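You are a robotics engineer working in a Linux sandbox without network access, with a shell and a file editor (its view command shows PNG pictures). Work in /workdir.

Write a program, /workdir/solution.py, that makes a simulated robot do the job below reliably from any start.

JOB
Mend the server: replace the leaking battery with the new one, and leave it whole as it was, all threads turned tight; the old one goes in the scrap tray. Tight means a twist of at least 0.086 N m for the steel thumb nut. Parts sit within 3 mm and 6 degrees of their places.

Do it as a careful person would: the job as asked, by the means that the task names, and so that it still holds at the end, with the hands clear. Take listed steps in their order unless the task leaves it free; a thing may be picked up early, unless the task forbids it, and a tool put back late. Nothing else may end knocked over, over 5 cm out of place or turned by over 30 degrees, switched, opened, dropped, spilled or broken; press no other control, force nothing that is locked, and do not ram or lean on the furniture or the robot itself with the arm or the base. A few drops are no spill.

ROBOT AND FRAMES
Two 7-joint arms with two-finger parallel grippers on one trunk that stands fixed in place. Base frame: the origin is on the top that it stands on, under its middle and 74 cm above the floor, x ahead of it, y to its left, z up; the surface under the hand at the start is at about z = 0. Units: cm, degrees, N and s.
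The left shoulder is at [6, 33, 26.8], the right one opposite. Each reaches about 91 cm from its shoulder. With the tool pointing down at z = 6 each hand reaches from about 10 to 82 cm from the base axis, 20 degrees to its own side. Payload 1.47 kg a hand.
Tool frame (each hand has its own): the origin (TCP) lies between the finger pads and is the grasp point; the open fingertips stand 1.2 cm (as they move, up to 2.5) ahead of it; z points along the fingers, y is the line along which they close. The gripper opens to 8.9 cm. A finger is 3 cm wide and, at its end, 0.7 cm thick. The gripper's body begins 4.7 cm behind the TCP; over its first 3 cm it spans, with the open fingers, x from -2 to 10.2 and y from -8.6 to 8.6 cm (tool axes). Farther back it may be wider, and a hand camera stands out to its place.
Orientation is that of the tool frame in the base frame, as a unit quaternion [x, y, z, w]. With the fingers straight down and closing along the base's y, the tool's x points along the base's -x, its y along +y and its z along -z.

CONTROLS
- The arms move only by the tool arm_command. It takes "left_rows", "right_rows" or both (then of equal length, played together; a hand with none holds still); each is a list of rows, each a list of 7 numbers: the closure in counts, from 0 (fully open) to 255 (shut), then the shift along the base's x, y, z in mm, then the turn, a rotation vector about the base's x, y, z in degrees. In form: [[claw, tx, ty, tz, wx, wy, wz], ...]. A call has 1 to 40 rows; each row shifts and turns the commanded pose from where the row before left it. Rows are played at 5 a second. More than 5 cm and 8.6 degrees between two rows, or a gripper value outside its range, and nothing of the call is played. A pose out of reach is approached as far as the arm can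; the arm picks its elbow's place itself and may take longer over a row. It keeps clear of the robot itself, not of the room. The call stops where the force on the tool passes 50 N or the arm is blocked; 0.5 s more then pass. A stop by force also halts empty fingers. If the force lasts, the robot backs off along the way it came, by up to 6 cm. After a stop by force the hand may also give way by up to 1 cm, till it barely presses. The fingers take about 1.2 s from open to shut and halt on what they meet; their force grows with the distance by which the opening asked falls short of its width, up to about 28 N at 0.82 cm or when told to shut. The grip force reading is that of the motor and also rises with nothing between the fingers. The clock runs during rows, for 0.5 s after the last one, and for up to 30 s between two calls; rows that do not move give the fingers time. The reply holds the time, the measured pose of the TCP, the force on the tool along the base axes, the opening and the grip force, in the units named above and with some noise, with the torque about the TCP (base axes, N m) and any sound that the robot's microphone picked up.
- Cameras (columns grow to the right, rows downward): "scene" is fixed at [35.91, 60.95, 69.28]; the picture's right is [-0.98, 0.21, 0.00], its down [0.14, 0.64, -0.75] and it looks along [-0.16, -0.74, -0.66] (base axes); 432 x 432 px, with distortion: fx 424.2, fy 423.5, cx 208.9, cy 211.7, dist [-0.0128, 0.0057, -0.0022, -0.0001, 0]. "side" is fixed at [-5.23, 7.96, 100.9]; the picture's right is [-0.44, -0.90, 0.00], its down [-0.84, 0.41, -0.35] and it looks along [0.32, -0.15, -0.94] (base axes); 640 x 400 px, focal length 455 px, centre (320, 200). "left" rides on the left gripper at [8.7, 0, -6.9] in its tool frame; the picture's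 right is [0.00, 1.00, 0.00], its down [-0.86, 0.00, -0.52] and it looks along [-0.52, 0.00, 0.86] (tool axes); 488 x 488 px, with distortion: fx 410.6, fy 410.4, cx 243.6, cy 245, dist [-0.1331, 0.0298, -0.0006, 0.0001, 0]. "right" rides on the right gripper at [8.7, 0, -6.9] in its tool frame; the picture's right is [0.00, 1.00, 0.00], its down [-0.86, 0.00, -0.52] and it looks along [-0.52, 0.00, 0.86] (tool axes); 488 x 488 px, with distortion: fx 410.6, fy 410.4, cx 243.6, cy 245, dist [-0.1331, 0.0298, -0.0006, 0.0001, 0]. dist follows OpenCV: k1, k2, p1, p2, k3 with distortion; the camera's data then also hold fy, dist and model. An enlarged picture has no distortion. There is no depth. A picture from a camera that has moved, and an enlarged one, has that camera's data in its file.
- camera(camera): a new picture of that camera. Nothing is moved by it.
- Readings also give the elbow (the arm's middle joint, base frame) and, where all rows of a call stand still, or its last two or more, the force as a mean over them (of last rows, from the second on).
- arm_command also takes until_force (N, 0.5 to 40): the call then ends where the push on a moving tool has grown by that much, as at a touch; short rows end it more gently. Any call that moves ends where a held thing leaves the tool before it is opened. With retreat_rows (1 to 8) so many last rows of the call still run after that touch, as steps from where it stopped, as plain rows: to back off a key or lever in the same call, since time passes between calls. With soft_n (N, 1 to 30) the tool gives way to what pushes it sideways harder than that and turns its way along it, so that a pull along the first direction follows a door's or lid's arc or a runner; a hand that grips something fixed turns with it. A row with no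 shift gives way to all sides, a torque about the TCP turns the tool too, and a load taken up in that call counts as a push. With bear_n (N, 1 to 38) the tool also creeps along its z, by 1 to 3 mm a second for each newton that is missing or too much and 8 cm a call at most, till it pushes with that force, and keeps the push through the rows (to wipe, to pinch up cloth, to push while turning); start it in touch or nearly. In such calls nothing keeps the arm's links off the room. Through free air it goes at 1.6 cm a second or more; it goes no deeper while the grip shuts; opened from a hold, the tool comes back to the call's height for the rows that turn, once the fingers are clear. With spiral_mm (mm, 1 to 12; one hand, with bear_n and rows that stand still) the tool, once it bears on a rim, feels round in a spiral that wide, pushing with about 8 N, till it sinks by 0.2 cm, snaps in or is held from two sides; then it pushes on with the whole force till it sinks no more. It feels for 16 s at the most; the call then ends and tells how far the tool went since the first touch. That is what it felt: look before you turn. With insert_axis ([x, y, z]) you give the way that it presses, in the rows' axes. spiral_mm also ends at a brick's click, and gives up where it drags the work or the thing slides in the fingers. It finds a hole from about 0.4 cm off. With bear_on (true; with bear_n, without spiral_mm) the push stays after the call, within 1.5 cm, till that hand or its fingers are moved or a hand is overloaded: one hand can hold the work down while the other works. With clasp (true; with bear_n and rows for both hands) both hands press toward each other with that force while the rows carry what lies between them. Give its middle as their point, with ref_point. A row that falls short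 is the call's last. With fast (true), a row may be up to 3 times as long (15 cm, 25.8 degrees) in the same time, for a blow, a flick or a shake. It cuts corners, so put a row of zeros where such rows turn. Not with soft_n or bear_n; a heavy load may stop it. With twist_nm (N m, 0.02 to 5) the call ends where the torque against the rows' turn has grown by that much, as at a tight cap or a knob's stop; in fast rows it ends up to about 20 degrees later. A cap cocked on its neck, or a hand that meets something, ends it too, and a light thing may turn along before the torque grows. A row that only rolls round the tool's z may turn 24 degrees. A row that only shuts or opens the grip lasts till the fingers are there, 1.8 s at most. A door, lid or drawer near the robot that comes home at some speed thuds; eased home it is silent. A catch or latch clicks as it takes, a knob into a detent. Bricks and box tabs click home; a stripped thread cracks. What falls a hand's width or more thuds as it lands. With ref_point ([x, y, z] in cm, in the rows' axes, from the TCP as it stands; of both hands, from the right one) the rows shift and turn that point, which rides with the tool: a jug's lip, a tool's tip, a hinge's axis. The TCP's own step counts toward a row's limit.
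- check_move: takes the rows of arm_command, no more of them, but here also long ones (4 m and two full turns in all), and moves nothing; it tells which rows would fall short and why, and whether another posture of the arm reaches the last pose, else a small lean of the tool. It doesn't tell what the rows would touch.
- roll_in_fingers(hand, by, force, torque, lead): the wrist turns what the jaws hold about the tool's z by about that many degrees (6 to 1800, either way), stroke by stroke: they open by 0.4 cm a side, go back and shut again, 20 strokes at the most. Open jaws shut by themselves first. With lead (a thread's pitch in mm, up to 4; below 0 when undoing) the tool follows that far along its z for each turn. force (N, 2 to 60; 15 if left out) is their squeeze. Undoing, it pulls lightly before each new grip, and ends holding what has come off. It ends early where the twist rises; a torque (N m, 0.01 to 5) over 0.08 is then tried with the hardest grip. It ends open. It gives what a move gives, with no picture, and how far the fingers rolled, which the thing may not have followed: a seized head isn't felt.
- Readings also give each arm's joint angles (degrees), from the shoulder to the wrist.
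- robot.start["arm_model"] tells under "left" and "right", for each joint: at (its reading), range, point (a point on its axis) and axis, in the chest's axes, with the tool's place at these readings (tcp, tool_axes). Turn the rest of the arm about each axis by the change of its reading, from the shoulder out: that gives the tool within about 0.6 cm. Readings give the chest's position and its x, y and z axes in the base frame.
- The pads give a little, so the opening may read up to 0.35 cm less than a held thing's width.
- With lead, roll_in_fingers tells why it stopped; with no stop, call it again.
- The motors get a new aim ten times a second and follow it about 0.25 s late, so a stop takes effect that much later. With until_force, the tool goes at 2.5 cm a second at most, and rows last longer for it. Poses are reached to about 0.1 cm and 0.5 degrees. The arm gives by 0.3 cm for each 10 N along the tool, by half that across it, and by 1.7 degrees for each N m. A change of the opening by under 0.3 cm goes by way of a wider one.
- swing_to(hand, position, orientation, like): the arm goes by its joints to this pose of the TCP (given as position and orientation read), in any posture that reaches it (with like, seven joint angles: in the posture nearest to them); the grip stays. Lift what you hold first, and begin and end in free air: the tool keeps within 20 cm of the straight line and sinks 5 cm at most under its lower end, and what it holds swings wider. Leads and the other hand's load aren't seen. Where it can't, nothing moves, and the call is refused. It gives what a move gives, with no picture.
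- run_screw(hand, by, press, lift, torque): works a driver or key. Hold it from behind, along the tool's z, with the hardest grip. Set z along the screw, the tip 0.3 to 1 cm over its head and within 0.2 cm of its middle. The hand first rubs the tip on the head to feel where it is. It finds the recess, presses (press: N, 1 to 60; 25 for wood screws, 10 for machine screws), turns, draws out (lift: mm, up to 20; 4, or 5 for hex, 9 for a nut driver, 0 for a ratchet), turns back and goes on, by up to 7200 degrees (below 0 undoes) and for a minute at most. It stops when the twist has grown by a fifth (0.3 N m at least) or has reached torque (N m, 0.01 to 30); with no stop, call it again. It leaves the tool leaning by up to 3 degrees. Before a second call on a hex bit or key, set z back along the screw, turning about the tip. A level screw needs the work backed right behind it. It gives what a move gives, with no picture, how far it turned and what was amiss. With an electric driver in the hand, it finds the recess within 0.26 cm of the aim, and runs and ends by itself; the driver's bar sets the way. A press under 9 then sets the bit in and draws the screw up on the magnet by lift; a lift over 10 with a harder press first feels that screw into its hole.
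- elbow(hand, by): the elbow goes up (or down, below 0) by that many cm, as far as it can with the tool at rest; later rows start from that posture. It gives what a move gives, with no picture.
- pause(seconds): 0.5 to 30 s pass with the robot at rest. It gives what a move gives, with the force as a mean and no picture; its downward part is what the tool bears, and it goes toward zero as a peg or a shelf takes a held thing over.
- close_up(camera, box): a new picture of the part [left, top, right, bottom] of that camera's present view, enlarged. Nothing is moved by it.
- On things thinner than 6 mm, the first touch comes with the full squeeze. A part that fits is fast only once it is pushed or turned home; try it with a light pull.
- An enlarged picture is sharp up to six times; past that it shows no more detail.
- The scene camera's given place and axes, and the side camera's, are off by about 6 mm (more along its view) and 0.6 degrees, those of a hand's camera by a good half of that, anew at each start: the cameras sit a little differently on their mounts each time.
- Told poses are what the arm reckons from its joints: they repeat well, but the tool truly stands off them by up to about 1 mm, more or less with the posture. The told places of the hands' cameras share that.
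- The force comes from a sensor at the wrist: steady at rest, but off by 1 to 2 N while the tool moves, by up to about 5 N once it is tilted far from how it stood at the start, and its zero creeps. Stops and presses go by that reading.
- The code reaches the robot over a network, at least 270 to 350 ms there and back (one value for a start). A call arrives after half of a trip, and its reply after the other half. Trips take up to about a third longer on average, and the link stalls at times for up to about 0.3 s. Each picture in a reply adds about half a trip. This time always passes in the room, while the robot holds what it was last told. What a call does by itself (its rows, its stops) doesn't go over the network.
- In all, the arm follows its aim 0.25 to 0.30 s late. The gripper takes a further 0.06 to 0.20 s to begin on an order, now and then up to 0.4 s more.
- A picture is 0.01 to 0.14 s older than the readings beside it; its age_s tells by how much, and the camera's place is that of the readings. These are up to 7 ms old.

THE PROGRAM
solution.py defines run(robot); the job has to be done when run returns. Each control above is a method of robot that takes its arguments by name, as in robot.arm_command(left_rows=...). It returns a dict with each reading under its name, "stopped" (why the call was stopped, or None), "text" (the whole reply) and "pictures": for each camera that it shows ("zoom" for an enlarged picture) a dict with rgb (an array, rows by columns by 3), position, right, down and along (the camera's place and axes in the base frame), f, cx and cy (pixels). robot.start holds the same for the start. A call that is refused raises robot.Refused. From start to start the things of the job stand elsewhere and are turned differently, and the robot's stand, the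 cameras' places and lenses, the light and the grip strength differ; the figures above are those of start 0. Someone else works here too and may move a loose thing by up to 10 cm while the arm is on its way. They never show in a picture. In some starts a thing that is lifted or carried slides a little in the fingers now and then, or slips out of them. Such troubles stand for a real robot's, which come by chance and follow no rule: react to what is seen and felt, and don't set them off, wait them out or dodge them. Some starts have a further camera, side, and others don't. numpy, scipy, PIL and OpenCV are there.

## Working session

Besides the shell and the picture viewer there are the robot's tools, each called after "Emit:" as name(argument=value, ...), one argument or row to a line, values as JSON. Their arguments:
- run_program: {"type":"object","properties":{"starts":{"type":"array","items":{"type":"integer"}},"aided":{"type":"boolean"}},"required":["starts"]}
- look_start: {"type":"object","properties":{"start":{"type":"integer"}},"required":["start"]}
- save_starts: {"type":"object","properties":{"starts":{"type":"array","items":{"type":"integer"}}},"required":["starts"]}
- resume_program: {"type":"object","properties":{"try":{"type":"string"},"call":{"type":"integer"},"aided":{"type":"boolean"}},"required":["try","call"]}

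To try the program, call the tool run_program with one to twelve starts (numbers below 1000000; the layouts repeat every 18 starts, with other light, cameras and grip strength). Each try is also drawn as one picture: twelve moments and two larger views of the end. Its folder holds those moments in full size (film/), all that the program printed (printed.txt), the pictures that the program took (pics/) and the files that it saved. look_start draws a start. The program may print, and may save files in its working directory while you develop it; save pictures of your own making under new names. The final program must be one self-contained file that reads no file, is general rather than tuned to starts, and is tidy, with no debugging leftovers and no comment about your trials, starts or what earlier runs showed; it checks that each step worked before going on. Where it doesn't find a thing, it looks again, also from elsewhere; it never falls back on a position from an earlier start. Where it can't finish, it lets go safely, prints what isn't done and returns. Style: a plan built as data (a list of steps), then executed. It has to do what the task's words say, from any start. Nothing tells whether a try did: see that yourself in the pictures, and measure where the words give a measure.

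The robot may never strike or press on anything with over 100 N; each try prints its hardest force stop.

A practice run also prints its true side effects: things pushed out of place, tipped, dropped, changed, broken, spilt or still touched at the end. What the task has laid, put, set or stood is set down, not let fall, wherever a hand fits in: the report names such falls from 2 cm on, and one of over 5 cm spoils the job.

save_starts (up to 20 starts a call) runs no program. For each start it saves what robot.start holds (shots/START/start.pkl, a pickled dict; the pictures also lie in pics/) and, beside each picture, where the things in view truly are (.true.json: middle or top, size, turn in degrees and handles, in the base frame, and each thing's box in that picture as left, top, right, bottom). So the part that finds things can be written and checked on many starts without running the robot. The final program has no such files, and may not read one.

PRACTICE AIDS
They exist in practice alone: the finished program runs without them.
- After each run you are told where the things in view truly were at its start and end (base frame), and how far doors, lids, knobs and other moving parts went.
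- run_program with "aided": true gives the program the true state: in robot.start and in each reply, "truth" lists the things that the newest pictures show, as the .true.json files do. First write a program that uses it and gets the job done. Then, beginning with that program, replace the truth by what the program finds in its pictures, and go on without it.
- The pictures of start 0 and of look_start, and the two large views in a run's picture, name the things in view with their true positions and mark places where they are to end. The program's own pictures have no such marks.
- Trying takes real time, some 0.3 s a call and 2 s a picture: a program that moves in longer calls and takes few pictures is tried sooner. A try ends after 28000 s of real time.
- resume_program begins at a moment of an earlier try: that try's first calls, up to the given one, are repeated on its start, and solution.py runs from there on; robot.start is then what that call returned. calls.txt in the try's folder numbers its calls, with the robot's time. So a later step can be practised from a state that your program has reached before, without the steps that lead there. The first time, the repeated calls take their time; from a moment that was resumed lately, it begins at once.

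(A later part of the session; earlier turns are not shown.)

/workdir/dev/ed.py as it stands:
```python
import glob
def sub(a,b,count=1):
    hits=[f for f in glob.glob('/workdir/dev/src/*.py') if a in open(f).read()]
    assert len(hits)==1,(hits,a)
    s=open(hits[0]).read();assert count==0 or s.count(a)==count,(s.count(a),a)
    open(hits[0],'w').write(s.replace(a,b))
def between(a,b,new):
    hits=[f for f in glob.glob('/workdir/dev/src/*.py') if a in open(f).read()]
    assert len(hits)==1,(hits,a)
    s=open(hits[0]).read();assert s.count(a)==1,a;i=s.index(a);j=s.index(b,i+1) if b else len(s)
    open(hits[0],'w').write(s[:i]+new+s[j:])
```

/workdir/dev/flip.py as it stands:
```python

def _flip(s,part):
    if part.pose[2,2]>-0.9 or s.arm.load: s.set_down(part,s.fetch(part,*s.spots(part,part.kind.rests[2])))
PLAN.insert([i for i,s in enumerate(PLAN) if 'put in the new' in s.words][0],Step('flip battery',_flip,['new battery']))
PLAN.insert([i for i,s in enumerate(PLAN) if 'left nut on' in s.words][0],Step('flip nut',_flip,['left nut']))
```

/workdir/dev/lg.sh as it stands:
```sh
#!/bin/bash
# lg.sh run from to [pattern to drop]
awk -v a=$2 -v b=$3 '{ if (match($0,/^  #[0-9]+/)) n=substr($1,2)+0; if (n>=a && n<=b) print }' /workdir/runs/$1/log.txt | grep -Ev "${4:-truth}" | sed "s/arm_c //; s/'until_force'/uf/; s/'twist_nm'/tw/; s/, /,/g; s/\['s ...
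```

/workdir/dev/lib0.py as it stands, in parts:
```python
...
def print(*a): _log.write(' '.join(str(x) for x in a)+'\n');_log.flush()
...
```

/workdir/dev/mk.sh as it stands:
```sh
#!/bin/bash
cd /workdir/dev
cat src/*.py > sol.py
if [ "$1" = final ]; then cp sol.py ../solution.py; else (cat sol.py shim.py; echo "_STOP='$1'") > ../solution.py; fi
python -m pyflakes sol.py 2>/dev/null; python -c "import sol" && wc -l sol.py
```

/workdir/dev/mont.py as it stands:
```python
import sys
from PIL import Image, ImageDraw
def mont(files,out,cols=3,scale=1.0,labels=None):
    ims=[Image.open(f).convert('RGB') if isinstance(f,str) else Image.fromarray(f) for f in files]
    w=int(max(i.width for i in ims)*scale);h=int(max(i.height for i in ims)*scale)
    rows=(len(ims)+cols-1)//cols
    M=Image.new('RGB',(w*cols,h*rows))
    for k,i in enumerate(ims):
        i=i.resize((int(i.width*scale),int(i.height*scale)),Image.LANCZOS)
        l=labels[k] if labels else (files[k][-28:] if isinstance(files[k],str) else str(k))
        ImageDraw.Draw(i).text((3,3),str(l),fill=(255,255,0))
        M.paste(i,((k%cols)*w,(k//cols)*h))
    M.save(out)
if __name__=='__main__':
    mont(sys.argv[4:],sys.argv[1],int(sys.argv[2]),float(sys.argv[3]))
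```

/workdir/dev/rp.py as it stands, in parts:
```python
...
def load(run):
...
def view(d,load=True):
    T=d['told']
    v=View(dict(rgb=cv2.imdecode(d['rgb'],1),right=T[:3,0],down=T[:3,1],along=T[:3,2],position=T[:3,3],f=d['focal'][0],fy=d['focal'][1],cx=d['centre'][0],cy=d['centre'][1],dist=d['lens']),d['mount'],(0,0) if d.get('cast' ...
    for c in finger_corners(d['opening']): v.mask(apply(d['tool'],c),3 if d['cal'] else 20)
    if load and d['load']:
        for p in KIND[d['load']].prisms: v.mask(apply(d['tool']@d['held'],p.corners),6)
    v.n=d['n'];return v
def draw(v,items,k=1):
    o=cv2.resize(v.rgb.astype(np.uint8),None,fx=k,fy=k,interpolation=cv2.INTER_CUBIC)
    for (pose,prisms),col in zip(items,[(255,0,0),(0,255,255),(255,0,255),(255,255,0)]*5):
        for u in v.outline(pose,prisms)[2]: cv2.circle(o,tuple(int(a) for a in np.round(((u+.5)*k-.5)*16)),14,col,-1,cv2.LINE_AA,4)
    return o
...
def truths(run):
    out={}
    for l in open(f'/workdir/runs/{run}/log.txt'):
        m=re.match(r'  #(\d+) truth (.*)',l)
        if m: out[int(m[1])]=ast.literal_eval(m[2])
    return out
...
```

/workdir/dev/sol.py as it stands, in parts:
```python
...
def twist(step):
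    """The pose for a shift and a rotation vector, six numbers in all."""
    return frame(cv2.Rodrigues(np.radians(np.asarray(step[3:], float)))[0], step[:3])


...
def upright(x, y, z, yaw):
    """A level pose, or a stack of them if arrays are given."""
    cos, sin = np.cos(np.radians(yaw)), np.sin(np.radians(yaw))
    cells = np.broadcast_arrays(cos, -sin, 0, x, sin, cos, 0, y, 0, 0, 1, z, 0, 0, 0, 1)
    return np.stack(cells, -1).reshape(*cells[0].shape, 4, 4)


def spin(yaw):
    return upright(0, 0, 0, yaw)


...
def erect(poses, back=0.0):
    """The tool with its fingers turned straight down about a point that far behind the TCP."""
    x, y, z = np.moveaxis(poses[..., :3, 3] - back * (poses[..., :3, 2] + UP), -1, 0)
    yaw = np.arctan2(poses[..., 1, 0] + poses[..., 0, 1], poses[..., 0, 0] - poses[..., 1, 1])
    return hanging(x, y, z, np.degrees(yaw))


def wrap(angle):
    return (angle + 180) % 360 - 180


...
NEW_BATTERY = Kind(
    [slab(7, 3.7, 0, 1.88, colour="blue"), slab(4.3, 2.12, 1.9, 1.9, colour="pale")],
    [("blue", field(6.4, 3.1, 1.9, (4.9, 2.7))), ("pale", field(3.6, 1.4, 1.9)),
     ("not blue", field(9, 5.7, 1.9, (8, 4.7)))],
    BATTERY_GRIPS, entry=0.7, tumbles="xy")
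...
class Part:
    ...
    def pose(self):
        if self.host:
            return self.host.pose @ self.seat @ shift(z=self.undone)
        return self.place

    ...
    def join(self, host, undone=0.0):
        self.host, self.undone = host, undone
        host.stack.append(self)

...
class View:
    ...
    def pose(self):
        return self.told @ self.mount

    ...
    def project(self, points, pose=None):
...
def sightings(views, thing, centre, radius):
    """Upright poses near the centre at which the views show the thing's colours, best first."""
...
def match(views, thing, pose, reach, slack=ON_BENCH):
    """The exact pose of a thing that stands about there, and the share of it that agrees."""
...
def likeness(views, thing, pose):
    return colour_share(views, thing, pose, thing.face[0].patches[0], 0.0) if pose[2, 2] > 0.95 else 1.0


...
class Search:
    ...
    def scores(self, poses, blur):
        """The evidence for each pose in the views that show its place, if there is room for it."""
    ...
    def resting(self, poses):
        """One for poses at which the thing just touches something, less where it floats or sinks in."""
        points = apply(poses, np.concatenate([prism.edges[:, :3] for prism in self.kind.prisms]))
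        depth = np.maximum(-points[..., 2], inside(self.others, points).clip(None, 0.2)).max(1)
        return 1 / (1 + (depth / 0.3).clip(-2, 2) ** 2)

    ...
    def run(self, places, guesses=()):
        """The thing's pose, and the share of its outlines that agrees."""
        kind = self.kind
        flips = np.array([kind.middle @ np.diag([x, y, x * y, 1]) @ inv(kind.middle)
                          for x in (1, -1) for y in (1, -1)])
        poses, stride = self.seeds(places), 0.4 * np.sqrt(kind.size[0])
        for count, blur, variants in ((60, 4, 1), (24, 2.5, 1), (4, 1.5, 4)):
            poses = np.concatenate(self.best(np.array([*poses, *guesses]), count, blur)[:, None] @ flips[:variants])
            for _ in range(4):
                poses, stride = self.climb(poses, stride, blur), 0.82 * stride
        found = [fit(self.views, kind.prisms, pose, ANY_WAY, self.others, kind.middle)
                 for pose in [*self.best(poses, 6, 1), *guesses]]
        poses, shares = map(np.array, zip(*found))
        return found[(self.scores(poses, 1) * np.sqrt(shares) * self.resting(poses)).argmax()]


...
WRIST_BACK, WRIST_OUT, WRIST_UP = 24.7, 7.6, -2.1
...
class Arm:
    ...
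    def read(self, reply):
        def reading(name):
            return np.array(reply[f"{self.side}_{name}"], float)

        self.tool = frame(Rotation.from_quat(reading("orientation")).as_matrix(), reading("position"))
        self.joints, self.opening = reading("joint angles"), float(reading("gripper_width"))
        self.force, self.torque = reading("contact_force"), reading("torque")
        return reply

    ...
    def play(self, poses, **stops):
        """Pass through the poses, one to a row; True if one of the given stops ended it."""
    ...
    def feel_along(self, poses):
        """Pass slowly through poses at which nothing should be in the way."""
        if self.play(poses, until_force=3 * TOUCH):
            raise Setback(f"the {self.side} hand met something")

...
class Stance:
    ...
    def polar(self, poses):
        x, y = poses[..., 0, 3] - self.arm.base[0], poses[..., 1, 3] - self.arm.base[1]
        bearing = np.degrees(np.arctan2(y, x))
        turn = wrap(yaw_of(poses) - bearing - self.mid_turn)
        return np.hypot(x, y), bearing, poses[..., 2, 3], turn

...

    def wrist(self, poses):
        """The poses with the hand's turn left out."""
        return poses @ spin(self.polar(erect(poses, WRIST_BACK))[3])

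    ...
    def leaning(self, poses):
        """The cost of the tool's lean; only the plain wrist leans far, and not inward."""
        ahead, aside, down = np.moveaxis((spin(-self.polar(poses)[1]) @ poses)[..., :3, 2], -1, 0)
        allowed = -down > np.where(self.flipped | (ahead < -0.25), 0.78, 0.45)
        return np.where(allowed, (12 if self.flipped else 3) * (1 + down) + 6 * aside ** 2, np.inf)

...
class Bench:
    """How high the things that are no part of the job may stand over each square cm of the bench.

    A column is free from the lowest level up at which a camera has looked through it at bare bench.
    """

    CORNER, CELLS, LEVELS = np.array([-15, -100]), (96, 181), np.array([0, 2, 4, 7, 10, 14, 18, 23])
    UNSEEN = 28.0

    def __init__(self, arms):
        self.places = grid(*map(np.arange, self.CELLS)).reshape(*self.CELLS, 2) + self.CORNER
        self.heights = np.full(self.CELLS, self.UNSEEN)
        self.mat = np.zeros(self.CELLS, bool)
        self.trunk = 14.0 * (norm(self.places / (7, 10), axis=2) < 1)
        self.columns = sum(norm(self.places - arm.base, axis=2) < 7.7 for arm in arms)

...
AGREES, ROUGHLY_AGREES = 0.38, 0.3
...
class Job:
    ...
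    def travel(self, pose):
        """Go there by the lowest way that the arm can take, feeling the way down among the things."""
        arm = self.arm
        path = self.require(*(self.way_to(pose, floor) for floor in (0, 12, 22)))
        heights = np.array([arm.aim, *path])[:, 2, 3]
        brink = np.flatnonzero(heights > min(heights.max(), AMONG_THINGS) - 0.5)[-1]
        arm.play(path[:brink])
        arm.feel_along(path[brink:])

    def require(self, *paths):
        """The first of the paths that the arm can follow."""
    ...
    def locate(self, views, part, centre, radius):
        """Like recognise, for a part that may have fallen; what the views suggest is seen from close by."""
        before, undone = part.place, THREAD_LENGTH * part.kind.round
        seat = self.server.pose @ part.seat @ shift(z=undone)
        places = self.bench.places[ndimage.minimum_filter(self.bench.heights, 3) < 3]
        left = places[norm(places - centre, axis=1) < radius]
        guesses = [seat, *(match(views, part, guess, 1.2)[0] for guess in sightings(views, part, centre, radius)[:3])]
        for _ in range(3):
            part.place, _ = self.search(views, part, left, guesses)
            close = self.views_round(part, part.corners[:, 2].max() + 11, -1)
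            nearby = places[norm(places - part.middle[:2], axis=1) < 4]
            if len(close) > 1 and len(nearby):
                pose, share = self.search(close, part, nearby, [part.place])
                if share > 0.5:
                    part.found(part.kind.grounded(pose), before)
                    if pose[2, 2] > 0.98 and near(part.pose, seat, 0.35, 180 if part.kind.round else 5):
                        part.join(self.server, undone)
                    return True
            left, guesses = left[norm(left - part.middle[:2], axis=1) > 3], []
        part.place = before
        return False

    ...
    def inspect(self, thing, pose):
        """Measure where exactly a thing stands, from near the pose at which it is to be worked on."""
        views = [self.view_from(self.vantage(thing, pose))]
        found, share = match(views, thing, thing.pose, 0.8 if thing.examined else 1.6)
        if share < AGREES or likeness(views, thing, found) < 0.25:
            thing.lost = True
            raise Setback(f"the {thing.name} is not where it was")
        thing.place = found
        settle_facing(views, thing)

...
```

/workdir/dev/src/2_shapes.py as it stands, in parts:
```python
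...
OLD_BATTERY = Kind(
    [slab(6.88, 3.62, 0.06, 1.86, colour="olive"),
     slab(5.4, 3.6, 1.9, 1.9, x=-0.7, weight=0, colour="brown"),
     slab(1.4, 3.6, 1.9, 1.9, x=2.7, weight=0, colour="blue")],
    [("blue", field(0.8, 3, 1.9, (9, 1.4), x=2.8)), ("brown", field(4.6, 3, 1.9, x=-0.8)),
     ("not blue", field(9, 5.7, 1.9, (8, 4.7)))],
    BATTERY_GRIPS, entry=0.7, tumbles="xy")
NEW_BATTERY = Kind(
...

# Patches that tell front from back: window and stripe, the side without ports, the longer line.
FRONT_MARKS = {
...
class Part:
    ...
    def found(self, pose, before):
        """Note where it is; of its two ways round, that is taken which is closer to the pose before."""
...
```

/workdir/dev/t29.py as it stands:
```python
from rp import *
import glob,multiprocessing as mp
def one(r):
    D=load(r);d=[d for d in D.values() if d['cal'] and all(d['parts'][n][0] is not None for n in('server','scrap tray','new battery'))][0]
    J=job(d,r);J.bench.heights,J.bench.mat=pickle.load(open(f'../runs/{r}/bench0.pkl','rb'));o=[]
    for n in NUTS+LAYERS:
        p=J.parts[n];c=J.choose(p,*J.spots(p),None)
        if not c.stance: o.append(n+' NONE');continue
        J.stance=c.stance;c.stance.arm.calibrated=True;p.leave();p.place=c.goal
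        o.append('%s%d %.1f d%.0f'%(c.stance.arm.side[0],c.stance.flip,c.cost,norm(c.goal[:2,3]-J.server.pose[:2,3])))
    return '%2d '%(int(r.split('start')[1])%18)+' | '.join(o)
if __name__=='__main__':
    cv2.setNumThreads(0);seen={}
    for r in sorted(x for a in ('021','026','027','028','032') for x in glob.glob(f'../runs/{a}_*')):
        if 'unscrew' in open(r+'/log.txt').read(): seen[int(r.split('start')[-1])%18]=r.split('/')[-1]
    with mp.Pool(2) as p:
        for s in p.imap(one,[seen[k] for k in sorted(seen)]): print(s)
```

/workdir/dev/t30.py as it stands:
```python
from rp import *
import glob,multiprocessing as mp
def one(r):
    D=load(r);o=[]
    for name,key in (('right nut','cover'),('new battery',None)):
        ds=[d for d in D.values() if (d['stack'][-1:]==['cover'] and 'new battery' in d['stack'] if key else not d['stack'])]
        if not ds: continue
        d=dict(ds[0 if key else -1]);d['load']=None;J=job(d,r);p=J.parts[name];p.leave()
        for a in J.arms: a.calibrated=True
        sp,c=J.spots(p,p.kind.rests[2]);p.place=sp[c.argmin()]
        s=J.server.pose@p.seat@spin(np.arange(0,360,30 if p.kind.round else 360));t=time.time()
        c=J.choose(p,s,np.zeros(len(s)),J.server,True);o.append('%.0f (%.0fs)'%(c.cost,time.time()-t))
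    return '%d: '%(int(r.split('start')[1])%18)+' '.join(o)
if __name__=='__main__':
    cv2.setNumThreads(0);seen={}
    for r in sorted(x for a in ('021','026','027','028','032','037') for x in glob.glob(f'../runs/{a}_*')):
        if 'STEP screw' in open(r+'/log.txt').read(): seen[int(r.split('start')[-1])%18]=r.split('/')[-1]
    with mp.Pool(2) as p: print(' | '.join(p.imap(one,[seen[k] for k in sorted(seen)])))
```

```bash
cd /workdir/dev; W=260 ./lg.sh 038_start33 700 802 'sightings|colour_share|truth| fit |camer|adopt|calibr|views_round' | grep -B1 -A1 "STOP.*\(blocked\|passed\|50\|hit\)\|SETBACK\|= run\|set_down" | cut -c1-200 | head -40; grep -h "#786\|#707" ../runs/038_start33/log.txt | cut -c130-400; python - <<'E'
from rp import *
for r in ('038_start33',):
    T=truths(r);last=None
    for n,t in T.items():
        s=[x for x in t if x[0]=='newbatt']
        if s and s[0]!=last and n>690: print(n,s[0]);last=s[0]
E
```

```text
 = lifts -> True 
 > set_down new battery <46.00 -61.49 1.90 y-60.0 T180.0>
 > poise <46.00 -61.49 1.90 y-60.0 T180.0> 2.20
  #706 t1521 r 12  <45.34 -60.30 6.38 y-59.7 T150.3> w 3.74 F [0.7,0.5,-1.3] Tz -0.04 q [50,49,-71,138,89,21,-30] el [25,-18,45]  
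  #707 t1523 r 5 {uf: 9.0} <45.37 -60.30 5.11 y-59.3 T128.1> w 3.74 F [0.8,-0.2,-0.7] Tz -0.06 q [60,74,-68,137,141,17,-54] el [25,-11,33] STOP in row 5 (right hand): the arm was blocked; the commande
!! SETBACK the right hand met something
 > recover
--
 = choose new battery -> 6.33 False rightN G3.7 <40.00 -63.49 1.90 y-60.0 T180.0> True 
 > set_down new battery <40.00 -63.49 1.90 y-60.0 T180.0>
 > poise <40.00 -63.49 1.90 y-60.0 T180.0> 2.20
--
  #735 t1569 r 18  <38.27 -56.73 27.00 y105.0 T179.8> w 8.84 F [0.8,0.2,-0.1] Tz 0.01 q [38,-36,-60,124,-31,78,-114] el [-3,-46,52]  
 = run -> (<40.00 -63.58 1.39 y119.9 T176.5> 0.62) (5.8s)
  #739 t1579 r 6  <38.17 -56.79 14.97 y104.9 T179.7> w 8.84 F [0.6,0.2,0.3] Tz 0.01 q [44,-31,-76,136,-36,58,-113] el [-1,-46,53]  
--
  #752 t1598 r 18  <33.28 -61.68 12.55 y164.8 T179.6> w 8.84 F [0.8,0.3,0.1] Tz 0.0 q [99,6,-146,141,6,44,144] el [9,-33,56]  
 = run -> (<39.99 -63.55 1.85 y-59.6 T178.8> 0.58) (6.2s)
 = found <39.99 -63.55 1.85 y-59.6 T178.8> -> None 
--
 = lifts -> True 
 > set_down new battery <48.81 -61.96 3.50 y150.0 T90.0>
 > poise <48.81 -61.96 3.50 y150.0 T90.0> 2.20
--
  #782 t1671 r 18  <49.83 -68.21 27.06 y-75.2 T179.7> w 8.81 F [0.4,0.1,0.0] Tz -0.08 q [100,-25,-127,88,-20,78,50] el [13,-47,52]  
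  #786 t1675 r 16  <49.96 -65.76 27.13 y-49.2 T172.4> w 8.84 F [-3.3,5.2,6.4] Tz -0.38 q [86,-16,-117,101,-14,64,22] el [10,-44,54] STOP in row 8 (right hand): the force on the tool passed its limit a
!! SETBACK the right arm did not get there
 > recover
  #787 t1676 r 1  <48.60 -67.28 26.34 y-54.9 T175.3> w 8.84 F [-8.6,2.0,-0.5] Tz -0.64 q [88,-19,-119,99,-16,68,27] el [10,-45,54]  ['stops so far: 2,the hardest at 81 N']
!! SETBACK the right arm did not get there
 > recover
--
  #796 t1690 r 18  <50.08 -68.09 27.17 y-74.3 T179.2> w 8.81 F [-1.1,0.7,0.3] Tz -0.15 q [98,-28,-123,86,-23,80,50] el [13,-48,51]  ['stops so far: 2,the hardest at 81 N']
  #800 t1694 r 16  <48.92 -67.33 26.46 y-57.3 T175.3> w 8.81 F [-1.9,-0.7,-1.7] Tz -0.03 q [85,-22,-115,98,-19,69,32] el [10,-46,53] STOP in row 7 (right hand): the force on the tool passed its limit 
!! SETBACK the right arm did not get there
 > recover
 137, 141, 17, -54] el [25, -11, 33] STOP in row 5 (right hand): the arm was blocked; the commanded pose is now the measured one ['the right wrist leant on something, up to 17 N', 'stops so far: 1']
] el [10, -44, 54] STOP in row 8 (right hand): the force on the tool passed its limit at 81 N (the readings are from after the ['stops so far: 2, the hardest at 81 N']
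691 ('newbatt', [40.1, -65.5, 3.5], 120.0, 90)
703 ('newbatt', [40.2, -65.5, 3.5], 109.0, 90)
712 ('newbatt', [39.9, -63.4, 3.1], -59.0, 179)
764 ('newbatt', [40.2, -63.5, 1.0], -59.0, 180)
768 ('newbatt', [48.2, -61.5, 5.2], -1.0, 91)
779 ('newbatt', [48.2, -61.6, 3.5], 150.0, 90)
```

```bash
cd /workdir/dev; grep -o "#[0-9]* t[0-9]*.*leant[^']*" ../runs/038_*/log.txt | sed 's/ t[0-9].*\[.the/ /; s/..\/runs\///' | head; python - <<'E'
from rp import *
import glob
for r in sorted(glob.glob('../runs/038_*')):
    last=-99;o=[]
    for l in open(r+'/log.txt'):
        m=re.match(r'  #(\d+) t\d+ arm_c (\w) .*?<(\S+) (\S+) (\S+) y(\S+) T(\S+)>.* q (\[.*?\]) el (\[.*?\])',l)
        if m and float(m[7])<124:
            n=int(m[1])
            if n>last+8:
                x,y=float(m[3])-6,float(m[4])-(33 if m[2]=='l' else -33);q=eval(m[8]);e=eval(m[9]);b=np.arctan2(y,x)
                ex,ey=e[0]-6,e[1]-(33 if m[2]=='l' else -33)
                o.append('#%d%s r%.0f az%.0f q%d,%d e%.0f,%d'%(n,m[2],np.hypot(x,y),wrap(float(m[6])-np.degrees(b)),q[4],q[5],ey*np.cos(b)-ex*np.sin(b),e[2]))
            last=n
    print(r[-2:],' | '.join(o[:9]))
E
```

```text
038_start14/log.txt:#1124  left wrist leant on something, up to 4 N
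038_start24/log.txt:#946  right forearm leant on something, up to 52 N
038_start24/log.txt:#963  right forearm leant on something, up to 54 N
038_start24/log.txt:#1748  left forearm leant on something, up to 13 N
038_start33/log.txt:#698  right wrist leant on something, up to 5 N
038_start33/log.txt:#707  right wrist leant on something, up to 17 N
14 #357l r40 az-42 q101,51 e1,56 | #713l r25 az74 q-55,71 e-3,56 | #780l r26 az68 q-63,66 e-5,56 | #836l r26 az90 q-52,74 e-6,53 | #1072l r40 az-28 q129,60 e-2,54 | #1130l r42 az-27 q-18,-42 e27,36 | #1179l r41 az-26 q132,58 e-3,55 | #1235l r43 az-28 q-8,-36 e28,36
19 #463r r47 az78 q48,53 e-16,48 | #513l r42 az-17 q144,36 e1,56 | #580l r62 az20 q19,-38 e-17,41 | #1296r r43 az75 q65,64 e-9,51 | #1587l r34 az-63 q84,78 e-0,53 | #1637l r33 az-64 q80,72 e2,54 | #1761r r66 az28 q-18,-22 e-21,34 | #1820r r65 az30 q-8,-25 e-20,36 | #1940r r59 az31 q30,-26 e-27,29
21 #352r r40 az78 q64,69 e-7,52 | #421l r44 az-18 q147,44 e5,54 | #470l r40 az-19 q-30,-56 e20,45 | #525l r42 az2 q2,-75 e-1,51 | #755l r46 az22 q23,-50 e-24,40 | #812l r47 az25 q37,-50 e-20,42 | #869l r46 az22 q38,-64 e-13,44
23 #402l r57 az-58 q25,19 e24,39 | #471l r68 az-1 q-15,-46 e-7,39 | #520l r65 az3 q-25,-48 e-10,41 | #611l r52 az-25 q-41,-40 e17,48 | #900l r33 az-57 q86,64 e5,54 | #998l r34 az-53 q86,54 e7,55 | #1071l r33 az-57 q85,64 e5,54 | #1136l r34 az-52 q92,62 e4,54 | #1193l r34 az-52 q86,66 e3,55
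24 #340l r26 az-77 q50,73 e4,56 | #859r r42 az71 q65,67 e-7,53 | #916r r45 az74 q68,71 e-4,53 | #1214l r67 az35 q-99,27 e-9,45 | #1492r r66 az-39 q-82,21 e12,47 | #1517l r40 az-32 q123,55 e2,54 | #1567l r40 az-32 q122,44 e7,55 | #1629l r41 az26 q-130,41 e-5,55 | #1694l r40 az-34 q-58,-53 e20,44
25 #335l r62 az-4 q-6,-50 e3,44
27 #392r r44 az79 q34,46 e-20,46 | #463l r35 az-44 q103,61 e2,55 | #512l r33 az-55 q85,54 e1,57
29 #395r r46 az-27 q-132,39 e7,54 | #606r r42 az19 q150,40 e2,56 | #672r r50 az5 q-6,-68 e-7,46 | #1069r r46 az8 q-12,-74 e-9,45 | #1378l r58 az-54 q74,37 e14,48 | #1438l r53 az-1 q3,-64 e5,46 | #1501l r51 az22 q21,-47 e-22,40 | #1557l r54 az2 q6,-65 e2,44
33 #652r r45 az-17 q25,-63 e15,46 | #711r r44 az-18 q168,24 e29,29 | #760r r41 az-18 q-141,48 e-1,56
35 #366l r29 az63 q-72,66 e-4,55 | #421l r32 az-46 q-27,2 e25,37 | #478l r27 az-98 q-18,61 e26,38 | #525l r27 az95 q-45,84 e-3,55 | #764l r49 az25 q28,-44 e-23,40 | #812l r49 az25 q42,-55 e-13,45 | #870l r48 az22 q35,-54 e-14,46 | #932l r49 az25 q30,-45 e-22,40
```

```bash
cd /workdir/dev; grep -n "= run\|SETBACK\|= found" ../runs/038_start14/log.txt | sed -n 4,22p | cut -c1-90;  W=260 ./lg.sh 038_start25 388 392 'sightings|truth|camer|adopt|calibr|views_round|arm_c' | cut -c1-170 | tail -8;  grep -n -A16 "^def likeness" src/3_see.py;  python - <<'E'
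from rp import *
import glob
E=[]
for r in sorted(glob.glob('../runs/037_*')):
    e1=[]
    for l in open(r+'/log.txt'):
        m=re.match(r'  #(\d+) t\d+ arm_c (\w) .*?<(\S+) (\S+) (\S+) y(\S+) T(\S+)>.* q (\[.*?\]) el (\[.*?\])',l)
        if m and float(m[7])>175:
            s=33 if m[2]=='l' else -33;x,y=float(m[3])-6,float(m[4])-s;q=eval(m[8]);e=eval(m[9]);b=np.arctan2(y,x)
            if q[5]>0: e1.append((abs((e[1]-s)*np.cos(b)-(e[0]-6)*np.sin(b)),abs(q[4])))
    E.append(np.percentile(e1,(90,100),axis=0).T.ravel().round().astype(int).tolist())
print(E)
E
```

```text
459: = run -> (<8.67 59.15 3.35 y54.1 T89.9> 0.59) (6.4s)
477: = run -> (<8.68 59.17 3.44 y40.0 T89.4> 0.48) (6.3s)
482: = run -> (<8.67 59.15 3.36 y53.7 T89.9> 0.58) (5.7s)
500: = run -> (<8.66 59.17 3.43 y39.4 T89.4> 0.46) (6.3s)
505: = run -> (<8.67 59.15 3.36 y53.7 T89.9> 0.58) (6.2s)
523: = run -> (<8.69 59.20 3.43 y36.5 T89.4> 0.48) (5.8s)
588: = run -> (<8.83 59.03 3.47 y126.8 T84.2> 0.83) (8.0s)
606: = run -> (<8.72 59.18 3.49 y-162.0 T88.9> 0.45) (6.4s)
613: = run -> (<8.84 59.03 3.47 y126.7 T84.1> 0.83) (7.5s)
631: = run -> (<8.67 59.18 3.43 y-150.6 T89.0> 0.47) (6.2s)
638: = run -> (<8.84 59.03 3.47 y126.7 T84.1> 0.83) (7.1s)
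656: = run -> (<8.72 59.21 3.50 y-160.1 T88.8> 0.44) (6.0s)
657:!! SETBACK the new battery is nowhere to be seen
682: = run -> (<8.66 59.14 3.46 y93.5 T90.2> 0.58) (6.8s)
700: = run -> (<8.68 59.22 3.43 y-150.7 T89.0> 0.48) (6.0s)
705: = run -> (<8.66 59.14 3.47 y-74.7 T90.2> 0.57) (5.6s)
723: = run -> (<8.67 59.20 3.42 y-145.4 T89.2> 0.47) (6.5s)
728: = run -> (<8.66 59.14 3.47 y-74.7 T90.2> 0.57) (5.9s)
746: = run -> (<8.67 59.20 3.40 y-144.2 T89.2> 0.47) (5.8s)
 = fit v388 P2 <24.63 -3.46 3.50 y-44.9 T90.6> -> (<24.52 -3.39 3.50 y-46.6 T90.6> 0.42) 
 = choose new battery -> inf True None None None False 
 = choose new battery -> 11.28 False leftN G3.7 <46.00 -19.03 1.90 y-30.0 T180.0> True (12.0s)
 > inspect new battery <25.06 -3.78 4.84 y-35.5 T150.6>
 = fit v391 P2 <24.61 -3.49 3.50 y-42.1 T90.6> -> (<24.59 -3.40 3.50 y-39.7 T90.6> 0.30) 
!! SETBACK the new battery is not where it was
 > recover
242:def likeness(views, thing, pose):
243-    return colour_share(views, thing, pose, thing.face[0].patches[0], 0.0) if pose[2, 2] > 0.95 else 1.0
244-
245-
246-class Imprint:
247-    """How a thing looks in the fingers: the grain at points strewn about its visible edges."""
248-
249-    def __init__(self, view, pose, prisms):
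250-        random = np.random.default_rng(0)
251-        points = np.concatenate([prism.edges[:, :3] for prism in prisms])
252-        points = points[view.shows(apply(pose, points), [(pose, prisms)])]
253-        points = np.resize(random.permutation(points), (1200, 3)) + random.normal(0, 0.07, (1200, 3))
254-        self.points = points[view.shows(apply(pose, points))]
255-        self.grain = sample(view.grain, view.project(apply(pose, self.points)))
256-
257-    def mismatch(self, view, poses):
258-        grain = sample(view.grain, view.project(apply(poses, self.points)))
[[13, 22, 46, 60], [16, 25, 34, 54], [8, 21, 19, 49], [10, 15, 47, 59], [13, 17, 47, 52], [10, 14, 26, 35], [6, 13, 20, 40], [22, 28, 56, 74], [11, 24, 47, 59], [7, 18, 18, 42], [23, 25, 55, 68], [10, 28, 27, 62]]
```

```bash
cd /workdir/dev; grep -n -A26 "^def match" src/3_see.py; grep -n "^LEVEL\|^ANY_WAY\|^MOUNT_SLACK\|^[A-Z_, ]* = (" src/3_see.py; W=260 ./lg.sh 038_start27 560 690 'sightings|truth|camer|adopt|calibr|views_round|arm_c|inf True|inspect|colour_sh' | cut -c1-130 | sed -n '1,7p;$p'; grep -A3 "#684" ../runs/038_start27/log.txt | grep -v truth | cut -c1-150 | tail -3
```

```text
222:def match(views, thing, pose, reach, slack=ON_BENCH):
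223-    """The exact pose of a thing that stands about there, and the share of it that agrees."""
224-    pitch = 3.5 * min(norm(view.pose[:3, 3] - pose[:3, 3]) / view.focal[0] for view in views)
225-    turns = [0] if thing.kind.round else around(6, np.degrees(2 * pitch / thing.kind.size[0]))
226-    nudges = grid(around(reach, pitch), around(reach, pitch), [0], turns)
227-    pose = thing.kind.grounded(pose)
228-    level = frame(pose[:3, :3].T) @ spin(yaw_of(pose))
229-    pose = best_trial(views, thing.prisms, pose, pose @ level @ upright(*nudges.T) @ inv(level))
230-    return fit(views, thing.prisms, pose, slack, pivot=level)
231-
232-
233-def colour_share(views, thing, pose, patch, unseen):
234-    """How much of a patch on a thing at this pose has its colour; unseen if it is out of sight."""
235-    colour, points = patch
236-    points, bodies = apply(pose @ thing.face[1], points), [(pose, thing.prisms)]
237-    seen = np.concatenate([sample(view.colour(colour), view.project(points[view.shows(points, bodies)]))
238-                           for view in views])
239-    return seen.mean() if len(seen) > len(points) / 6 else unseen
240-
241-
242-def likeness(views, thing, pose):
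243-    return colour_share(views, thing, pose, thing.face[0].patches[0], 0.0) if pose[2, 2] > 0.95 else 1.0
244-
245-
246-class Imprint:
247-    """How a thing looks in the fingers: the grain at points strewn about its visible edges."""
248-
5:ON_BENCH = (1, 1, 0.03, 0.1, 0.1, 5)
6:LEVEL = (1, 1, 1, 0.1, 0.1, 5)
7:ANY_WAY = (1, 1, 1, 10, 10, 10)
8:MOUNT_SLACK = (0.4, 0.4, 0.4, 0.4, 0.4, 0.4)
 = fit v550,554,558,562 P2 <19.90 5.19 1.82 y2.7 T89.7> -> (<19.96 5.19 1.72 y2.8 T89.6> 0.48) 
 = fit v550,554,558,562 P2 <19.94 5.19 1.77 y-177.2 T89.2> -> (<19.96 5.19 1.72 y-177.1 T89.6> 0.47) 
 = fit v550,554,558,562 P2 <19.88 7.05 1.81 y-177.7 T88.9> -> (<19.88 6.99 1.68 y-177.4 T87.0> 0.45) 
 = fit v550,554,558,562 P2 <19.83 7.06 1.80 y2.5 T89.1> -> (<19.88 7.00 1.68 y2.6 T87.0> 0.46) 
 = fit v550,554,558,562 P2 <19.95 5.15 1.70 y2.8 T90.8> -> (<19.93 5.16 1.75 y2.1 T90.7> 0.50) 
 = run -> (<19.96 5.19 1.72 y2.8 T89.6> 0.48) (6.6s)
 = fit v534,538,542,546 P2 <19.91 5.17 1.74 y2.8 T90.4> -> (<19.95 5.15 1.70 y2.8 T90.8> 0.64) 
 > recover
```

```bash
cd /workdir/dev; grep -n "= run\|SETBACK\|= found\|choose new\|drag" ../runs/038_start27/log.txt | tail -52 | head -14 | cut -c1-110; python - <<'E'
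from rp import *
from mont import *
D=load('038_start27');ims=[];pose=upright(19.96,5.19,1.8,2.8)@twist([0,0,0,-90,0,0])
for n in (550,554,558,562):
    v=view(D[n]);c=v.project((pose@NEW_BATTERY.middle)[:3,3]).astype(int).clip(110,377);o=draw(v,[(pose,NEW_BATTERY.prisms)],2);ims.append(o[2*c[1]-220:2*c[1]+220,2*c[0]-220:2*c[0]+220])
mont(ims,'../view/a.png',4,.65)
E
```

```text
696: = run -> (<19.96 5.19 1.72 y2.8 T89.6> 0.48) (6.6s)
703: = run -> (<19.95 5.15 1.70 y2.8 T90.8> 0.64) (6.2s)
722: = run -> (<19.95 5.19 1.73 y-177.2 T89.7> 0.49) (6.4s)
729: = run -> (<19.95 5.15 1.70 y2.8 T90.8> 0.64) (6.0s)
748: = run -> (<19.96 5.17 1.73 y2.8 T89.7> 0.49) (6.2s)
801: = run -> (<19.86 5.12 1.77 y3.0 T89.5> 0.59) (17.9s)
819: = run -> (<19.95 5.19 1.72 y-177.2 T89.5> 0.48) (6.3s)
826: = run -> (<1.41 -0.96 10.90 y174.2 T154.3> 0.52) (9.8s)
845: = run -> (<3.64 0.56 12.36 y-0.9 T176.3> 0.48) (4.4s)
852: = run -> (<0.59 -0.97 10.10 y177.4 T144.1> 0.47) (10.7s)
868: = run -> (<3.50 0.27 11.78 y-178.5 T175.4> 0.52) (3.4s)
869: = found <3.50 0.27 11.78 y-178.5 T175.4> -> None 
870: = choose new battery -> inf True None None None False 
871: = choose new battery -> inf True None None None False (12.6s)
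```

View /workdir/view/a.png

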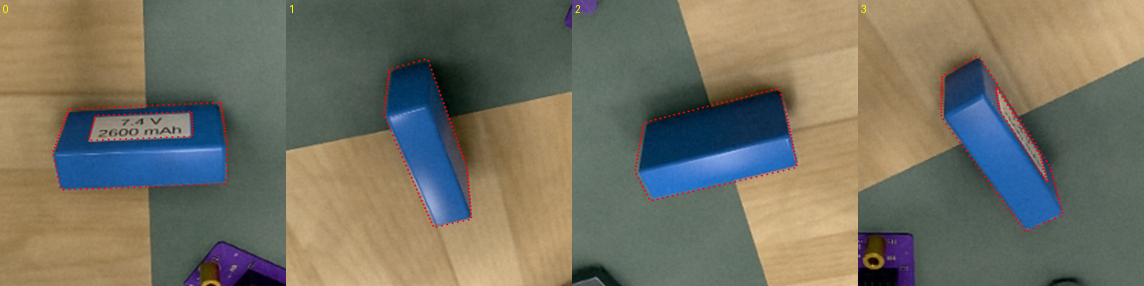

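```bash
cd /workdir/dev; grep -l leant ../runs/*/log.txt | sed 's/..\/runs\///; s/\/log.txt//' | tr '\n' ' '; python - <<'E'
from ed import *
sub('UNSEEN = 28.0','UNSEEN = 36.0')
sub('''        """The cost of the tool's lean; only the plain wrist leans far, and not inward."""''','''        """The cost of the tool's lean. Only the plain wrist leans far: straight outward, or well aside."""''')
sub('self.flipped | (ahead < -0.25)','self.flipped | (ahead < -0.45) | (ahead > 0.45) & (abs(aside) > 0.15)')
sub('''        allowed = -down > np.where(self.flipped | (ahead < -0.45) | (ahead > 0.45) & (abs(aside) > 0.15), 0.78, 0.45)''','''        free = (not self.flipped) & ((abs(ahead) < 0.45) | (ahead > 0) & (abs(aside) < 0.15))
        allowed = -down > np.where(free, 0.45, 0.78)''')
sub('BATTERY_GRIPS, entry=0.7, tumbles="xy")','BATTERY_GRIPS, entry=0.7, tumbles="x")',2)
sub('''        self.force, self.torque = reading("contact_force"), reading("torque")''','''        self.elbow, self.torque = reading("elbow"), reading("torque")''')
sub('''    def wrist(self, poses):''','''    def straighten(self):
        """Bring the elbow back up, where it has strayed to the side of the plain wrist."""
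        arm, bearing = self.arm, self.polar(erect(self.arm.tool, WRIST_BACK))[1]
        if not self.flipped and abs((arm.elbow[:2] - arm.base) @ spin(bearing)[:2, 1]) > 14:
            arm.read(arm.robot.elbow(hand=arm.side, by=30))

    def wrist(self, poses):''')
sub('''        arm.play(path[:brink])
        arm.feel_along(path[brink:])
''','''        arm.play(path[:brink])
        arm.feel_along(path[brink:])
        self.stance.straighten()
''')
sub('''        return found[(self.scores(poses, 1) * np.sqrt(shares) * self.resting(poses)).argmax()]''','''        resting = self.resting(poses)
        best = (self.scores(poses, 1) * np.sqrt(shares) * resting).argmax()
        return poses[best], shares[best] * (1 if resting[best] > 0.25 else 0.7)''')
sub('''"""The thing's pose, and the share of its outlines that agrees."""
        kind = self.kind''','''"""The thing's pose, and the share of its outlines that agrees; less if it rests on nothing."""
        kind = self.kind''')
sub('if share > 0.5:','if share > (AGREES if part.kind in ROUNDED else 0.5):')
sub('''# Patches that tell front''','''ROUNDED = OLD_BATTERY, NEW_BATTERY

# Patches that tell front''')
sub('''        if share < AGREES or likeness(views, thing, found) < 0.25:''','''        if share < (AGREES if found[2, 2] > 0.95 else ROUGHLY_AGREES) or likeness(views, thing, found) < 0.25:''')
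sub('''        guesses = [seat, *(match(views, part, guess, 1.2)[0] for guess in sightings(views, part, centre, radius)[:3])]''','''        guesses = [seat, before] + [match(views, part, guess, 1.2)[0]
                                    for guess in sightings(views, part, centre, radius)[:3]]''')
E
grep -n "\.force" src/*; sed -i 's/TRAY_WALLS = \(.*\)$/TRAY_WALLS = \1/' src/2_shapes.py; ./mk.sh ""; python t30.py; python t29.py | sed 's/ d[0-9]*//g' | head -18 | cut -c1-70 | grep -v " [0-3]\.[0-9]$"; W=260 ./lg.sh 038_start35 1026 1031 'sightings|truth|camer' | cut -c1-230 | tail -3
```

```text
010_start14 015_start1 015_start17 015_start9 016_start9 022_start23 023_start20 023_start35 028_start71 038_start14 038_start24 038_start33 2056 sol.py
0: 31 (25s) 38 (9s) | 1: 49 (21s) 50 (7s) | 2: 36 (23s) 55 (7s) | 3: 38 (23s) 49 (7s) | 4: 35 (27s) 45 (9s) | 5: 50 (21s) 53 (8s) | 6: 49 (19s) 57 (6s) | 7: 48 (18s) 53 (6s) | 8: 45 (22s) 51 (8s) | 9: 45 (17s) 48 (6s) | 10: 33 (28s) 41 (9s) | 11: 44 (25s) 46 (8s) | 12: 31 (26s) 42 (8s) | 13: 33 (21s) 48 (6s) | 14: 52 (18s) 114 (5s) | 15: 36 (22s) 57 (7s) | 16: 31 (20s) 55 (7s) | 17: 36 (22s) 45 (7s)
 5 r0 1.8 | l0 4.0 | l1 5.4 | l1 4.4 | r0 4.9 | l1 6.0
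11 r1 4.0 | r1 3.5 | r1 5.1 | r1 3.8 | r1 4.7 | r1 4.9
!! SETBACK the left arm did not get there
 > recover
  #1031 t2144 l 1  <21.97 28.99 10.94 y-8.6 T179.6> w 3.13 F [1.3,-0.6,0.2] Tz 0.0 q [-101,33,134,160,148,-49,-128] el [7,46,54]  
```

```bash
cd /workdir/dev; ./mk.sh "left nut on"; cat flip.py >> ../solution.py; echo "ATTEMPTS=4" >> ../solution.py; cp -r src old/src_039
```

```text
2056 sol.py
```

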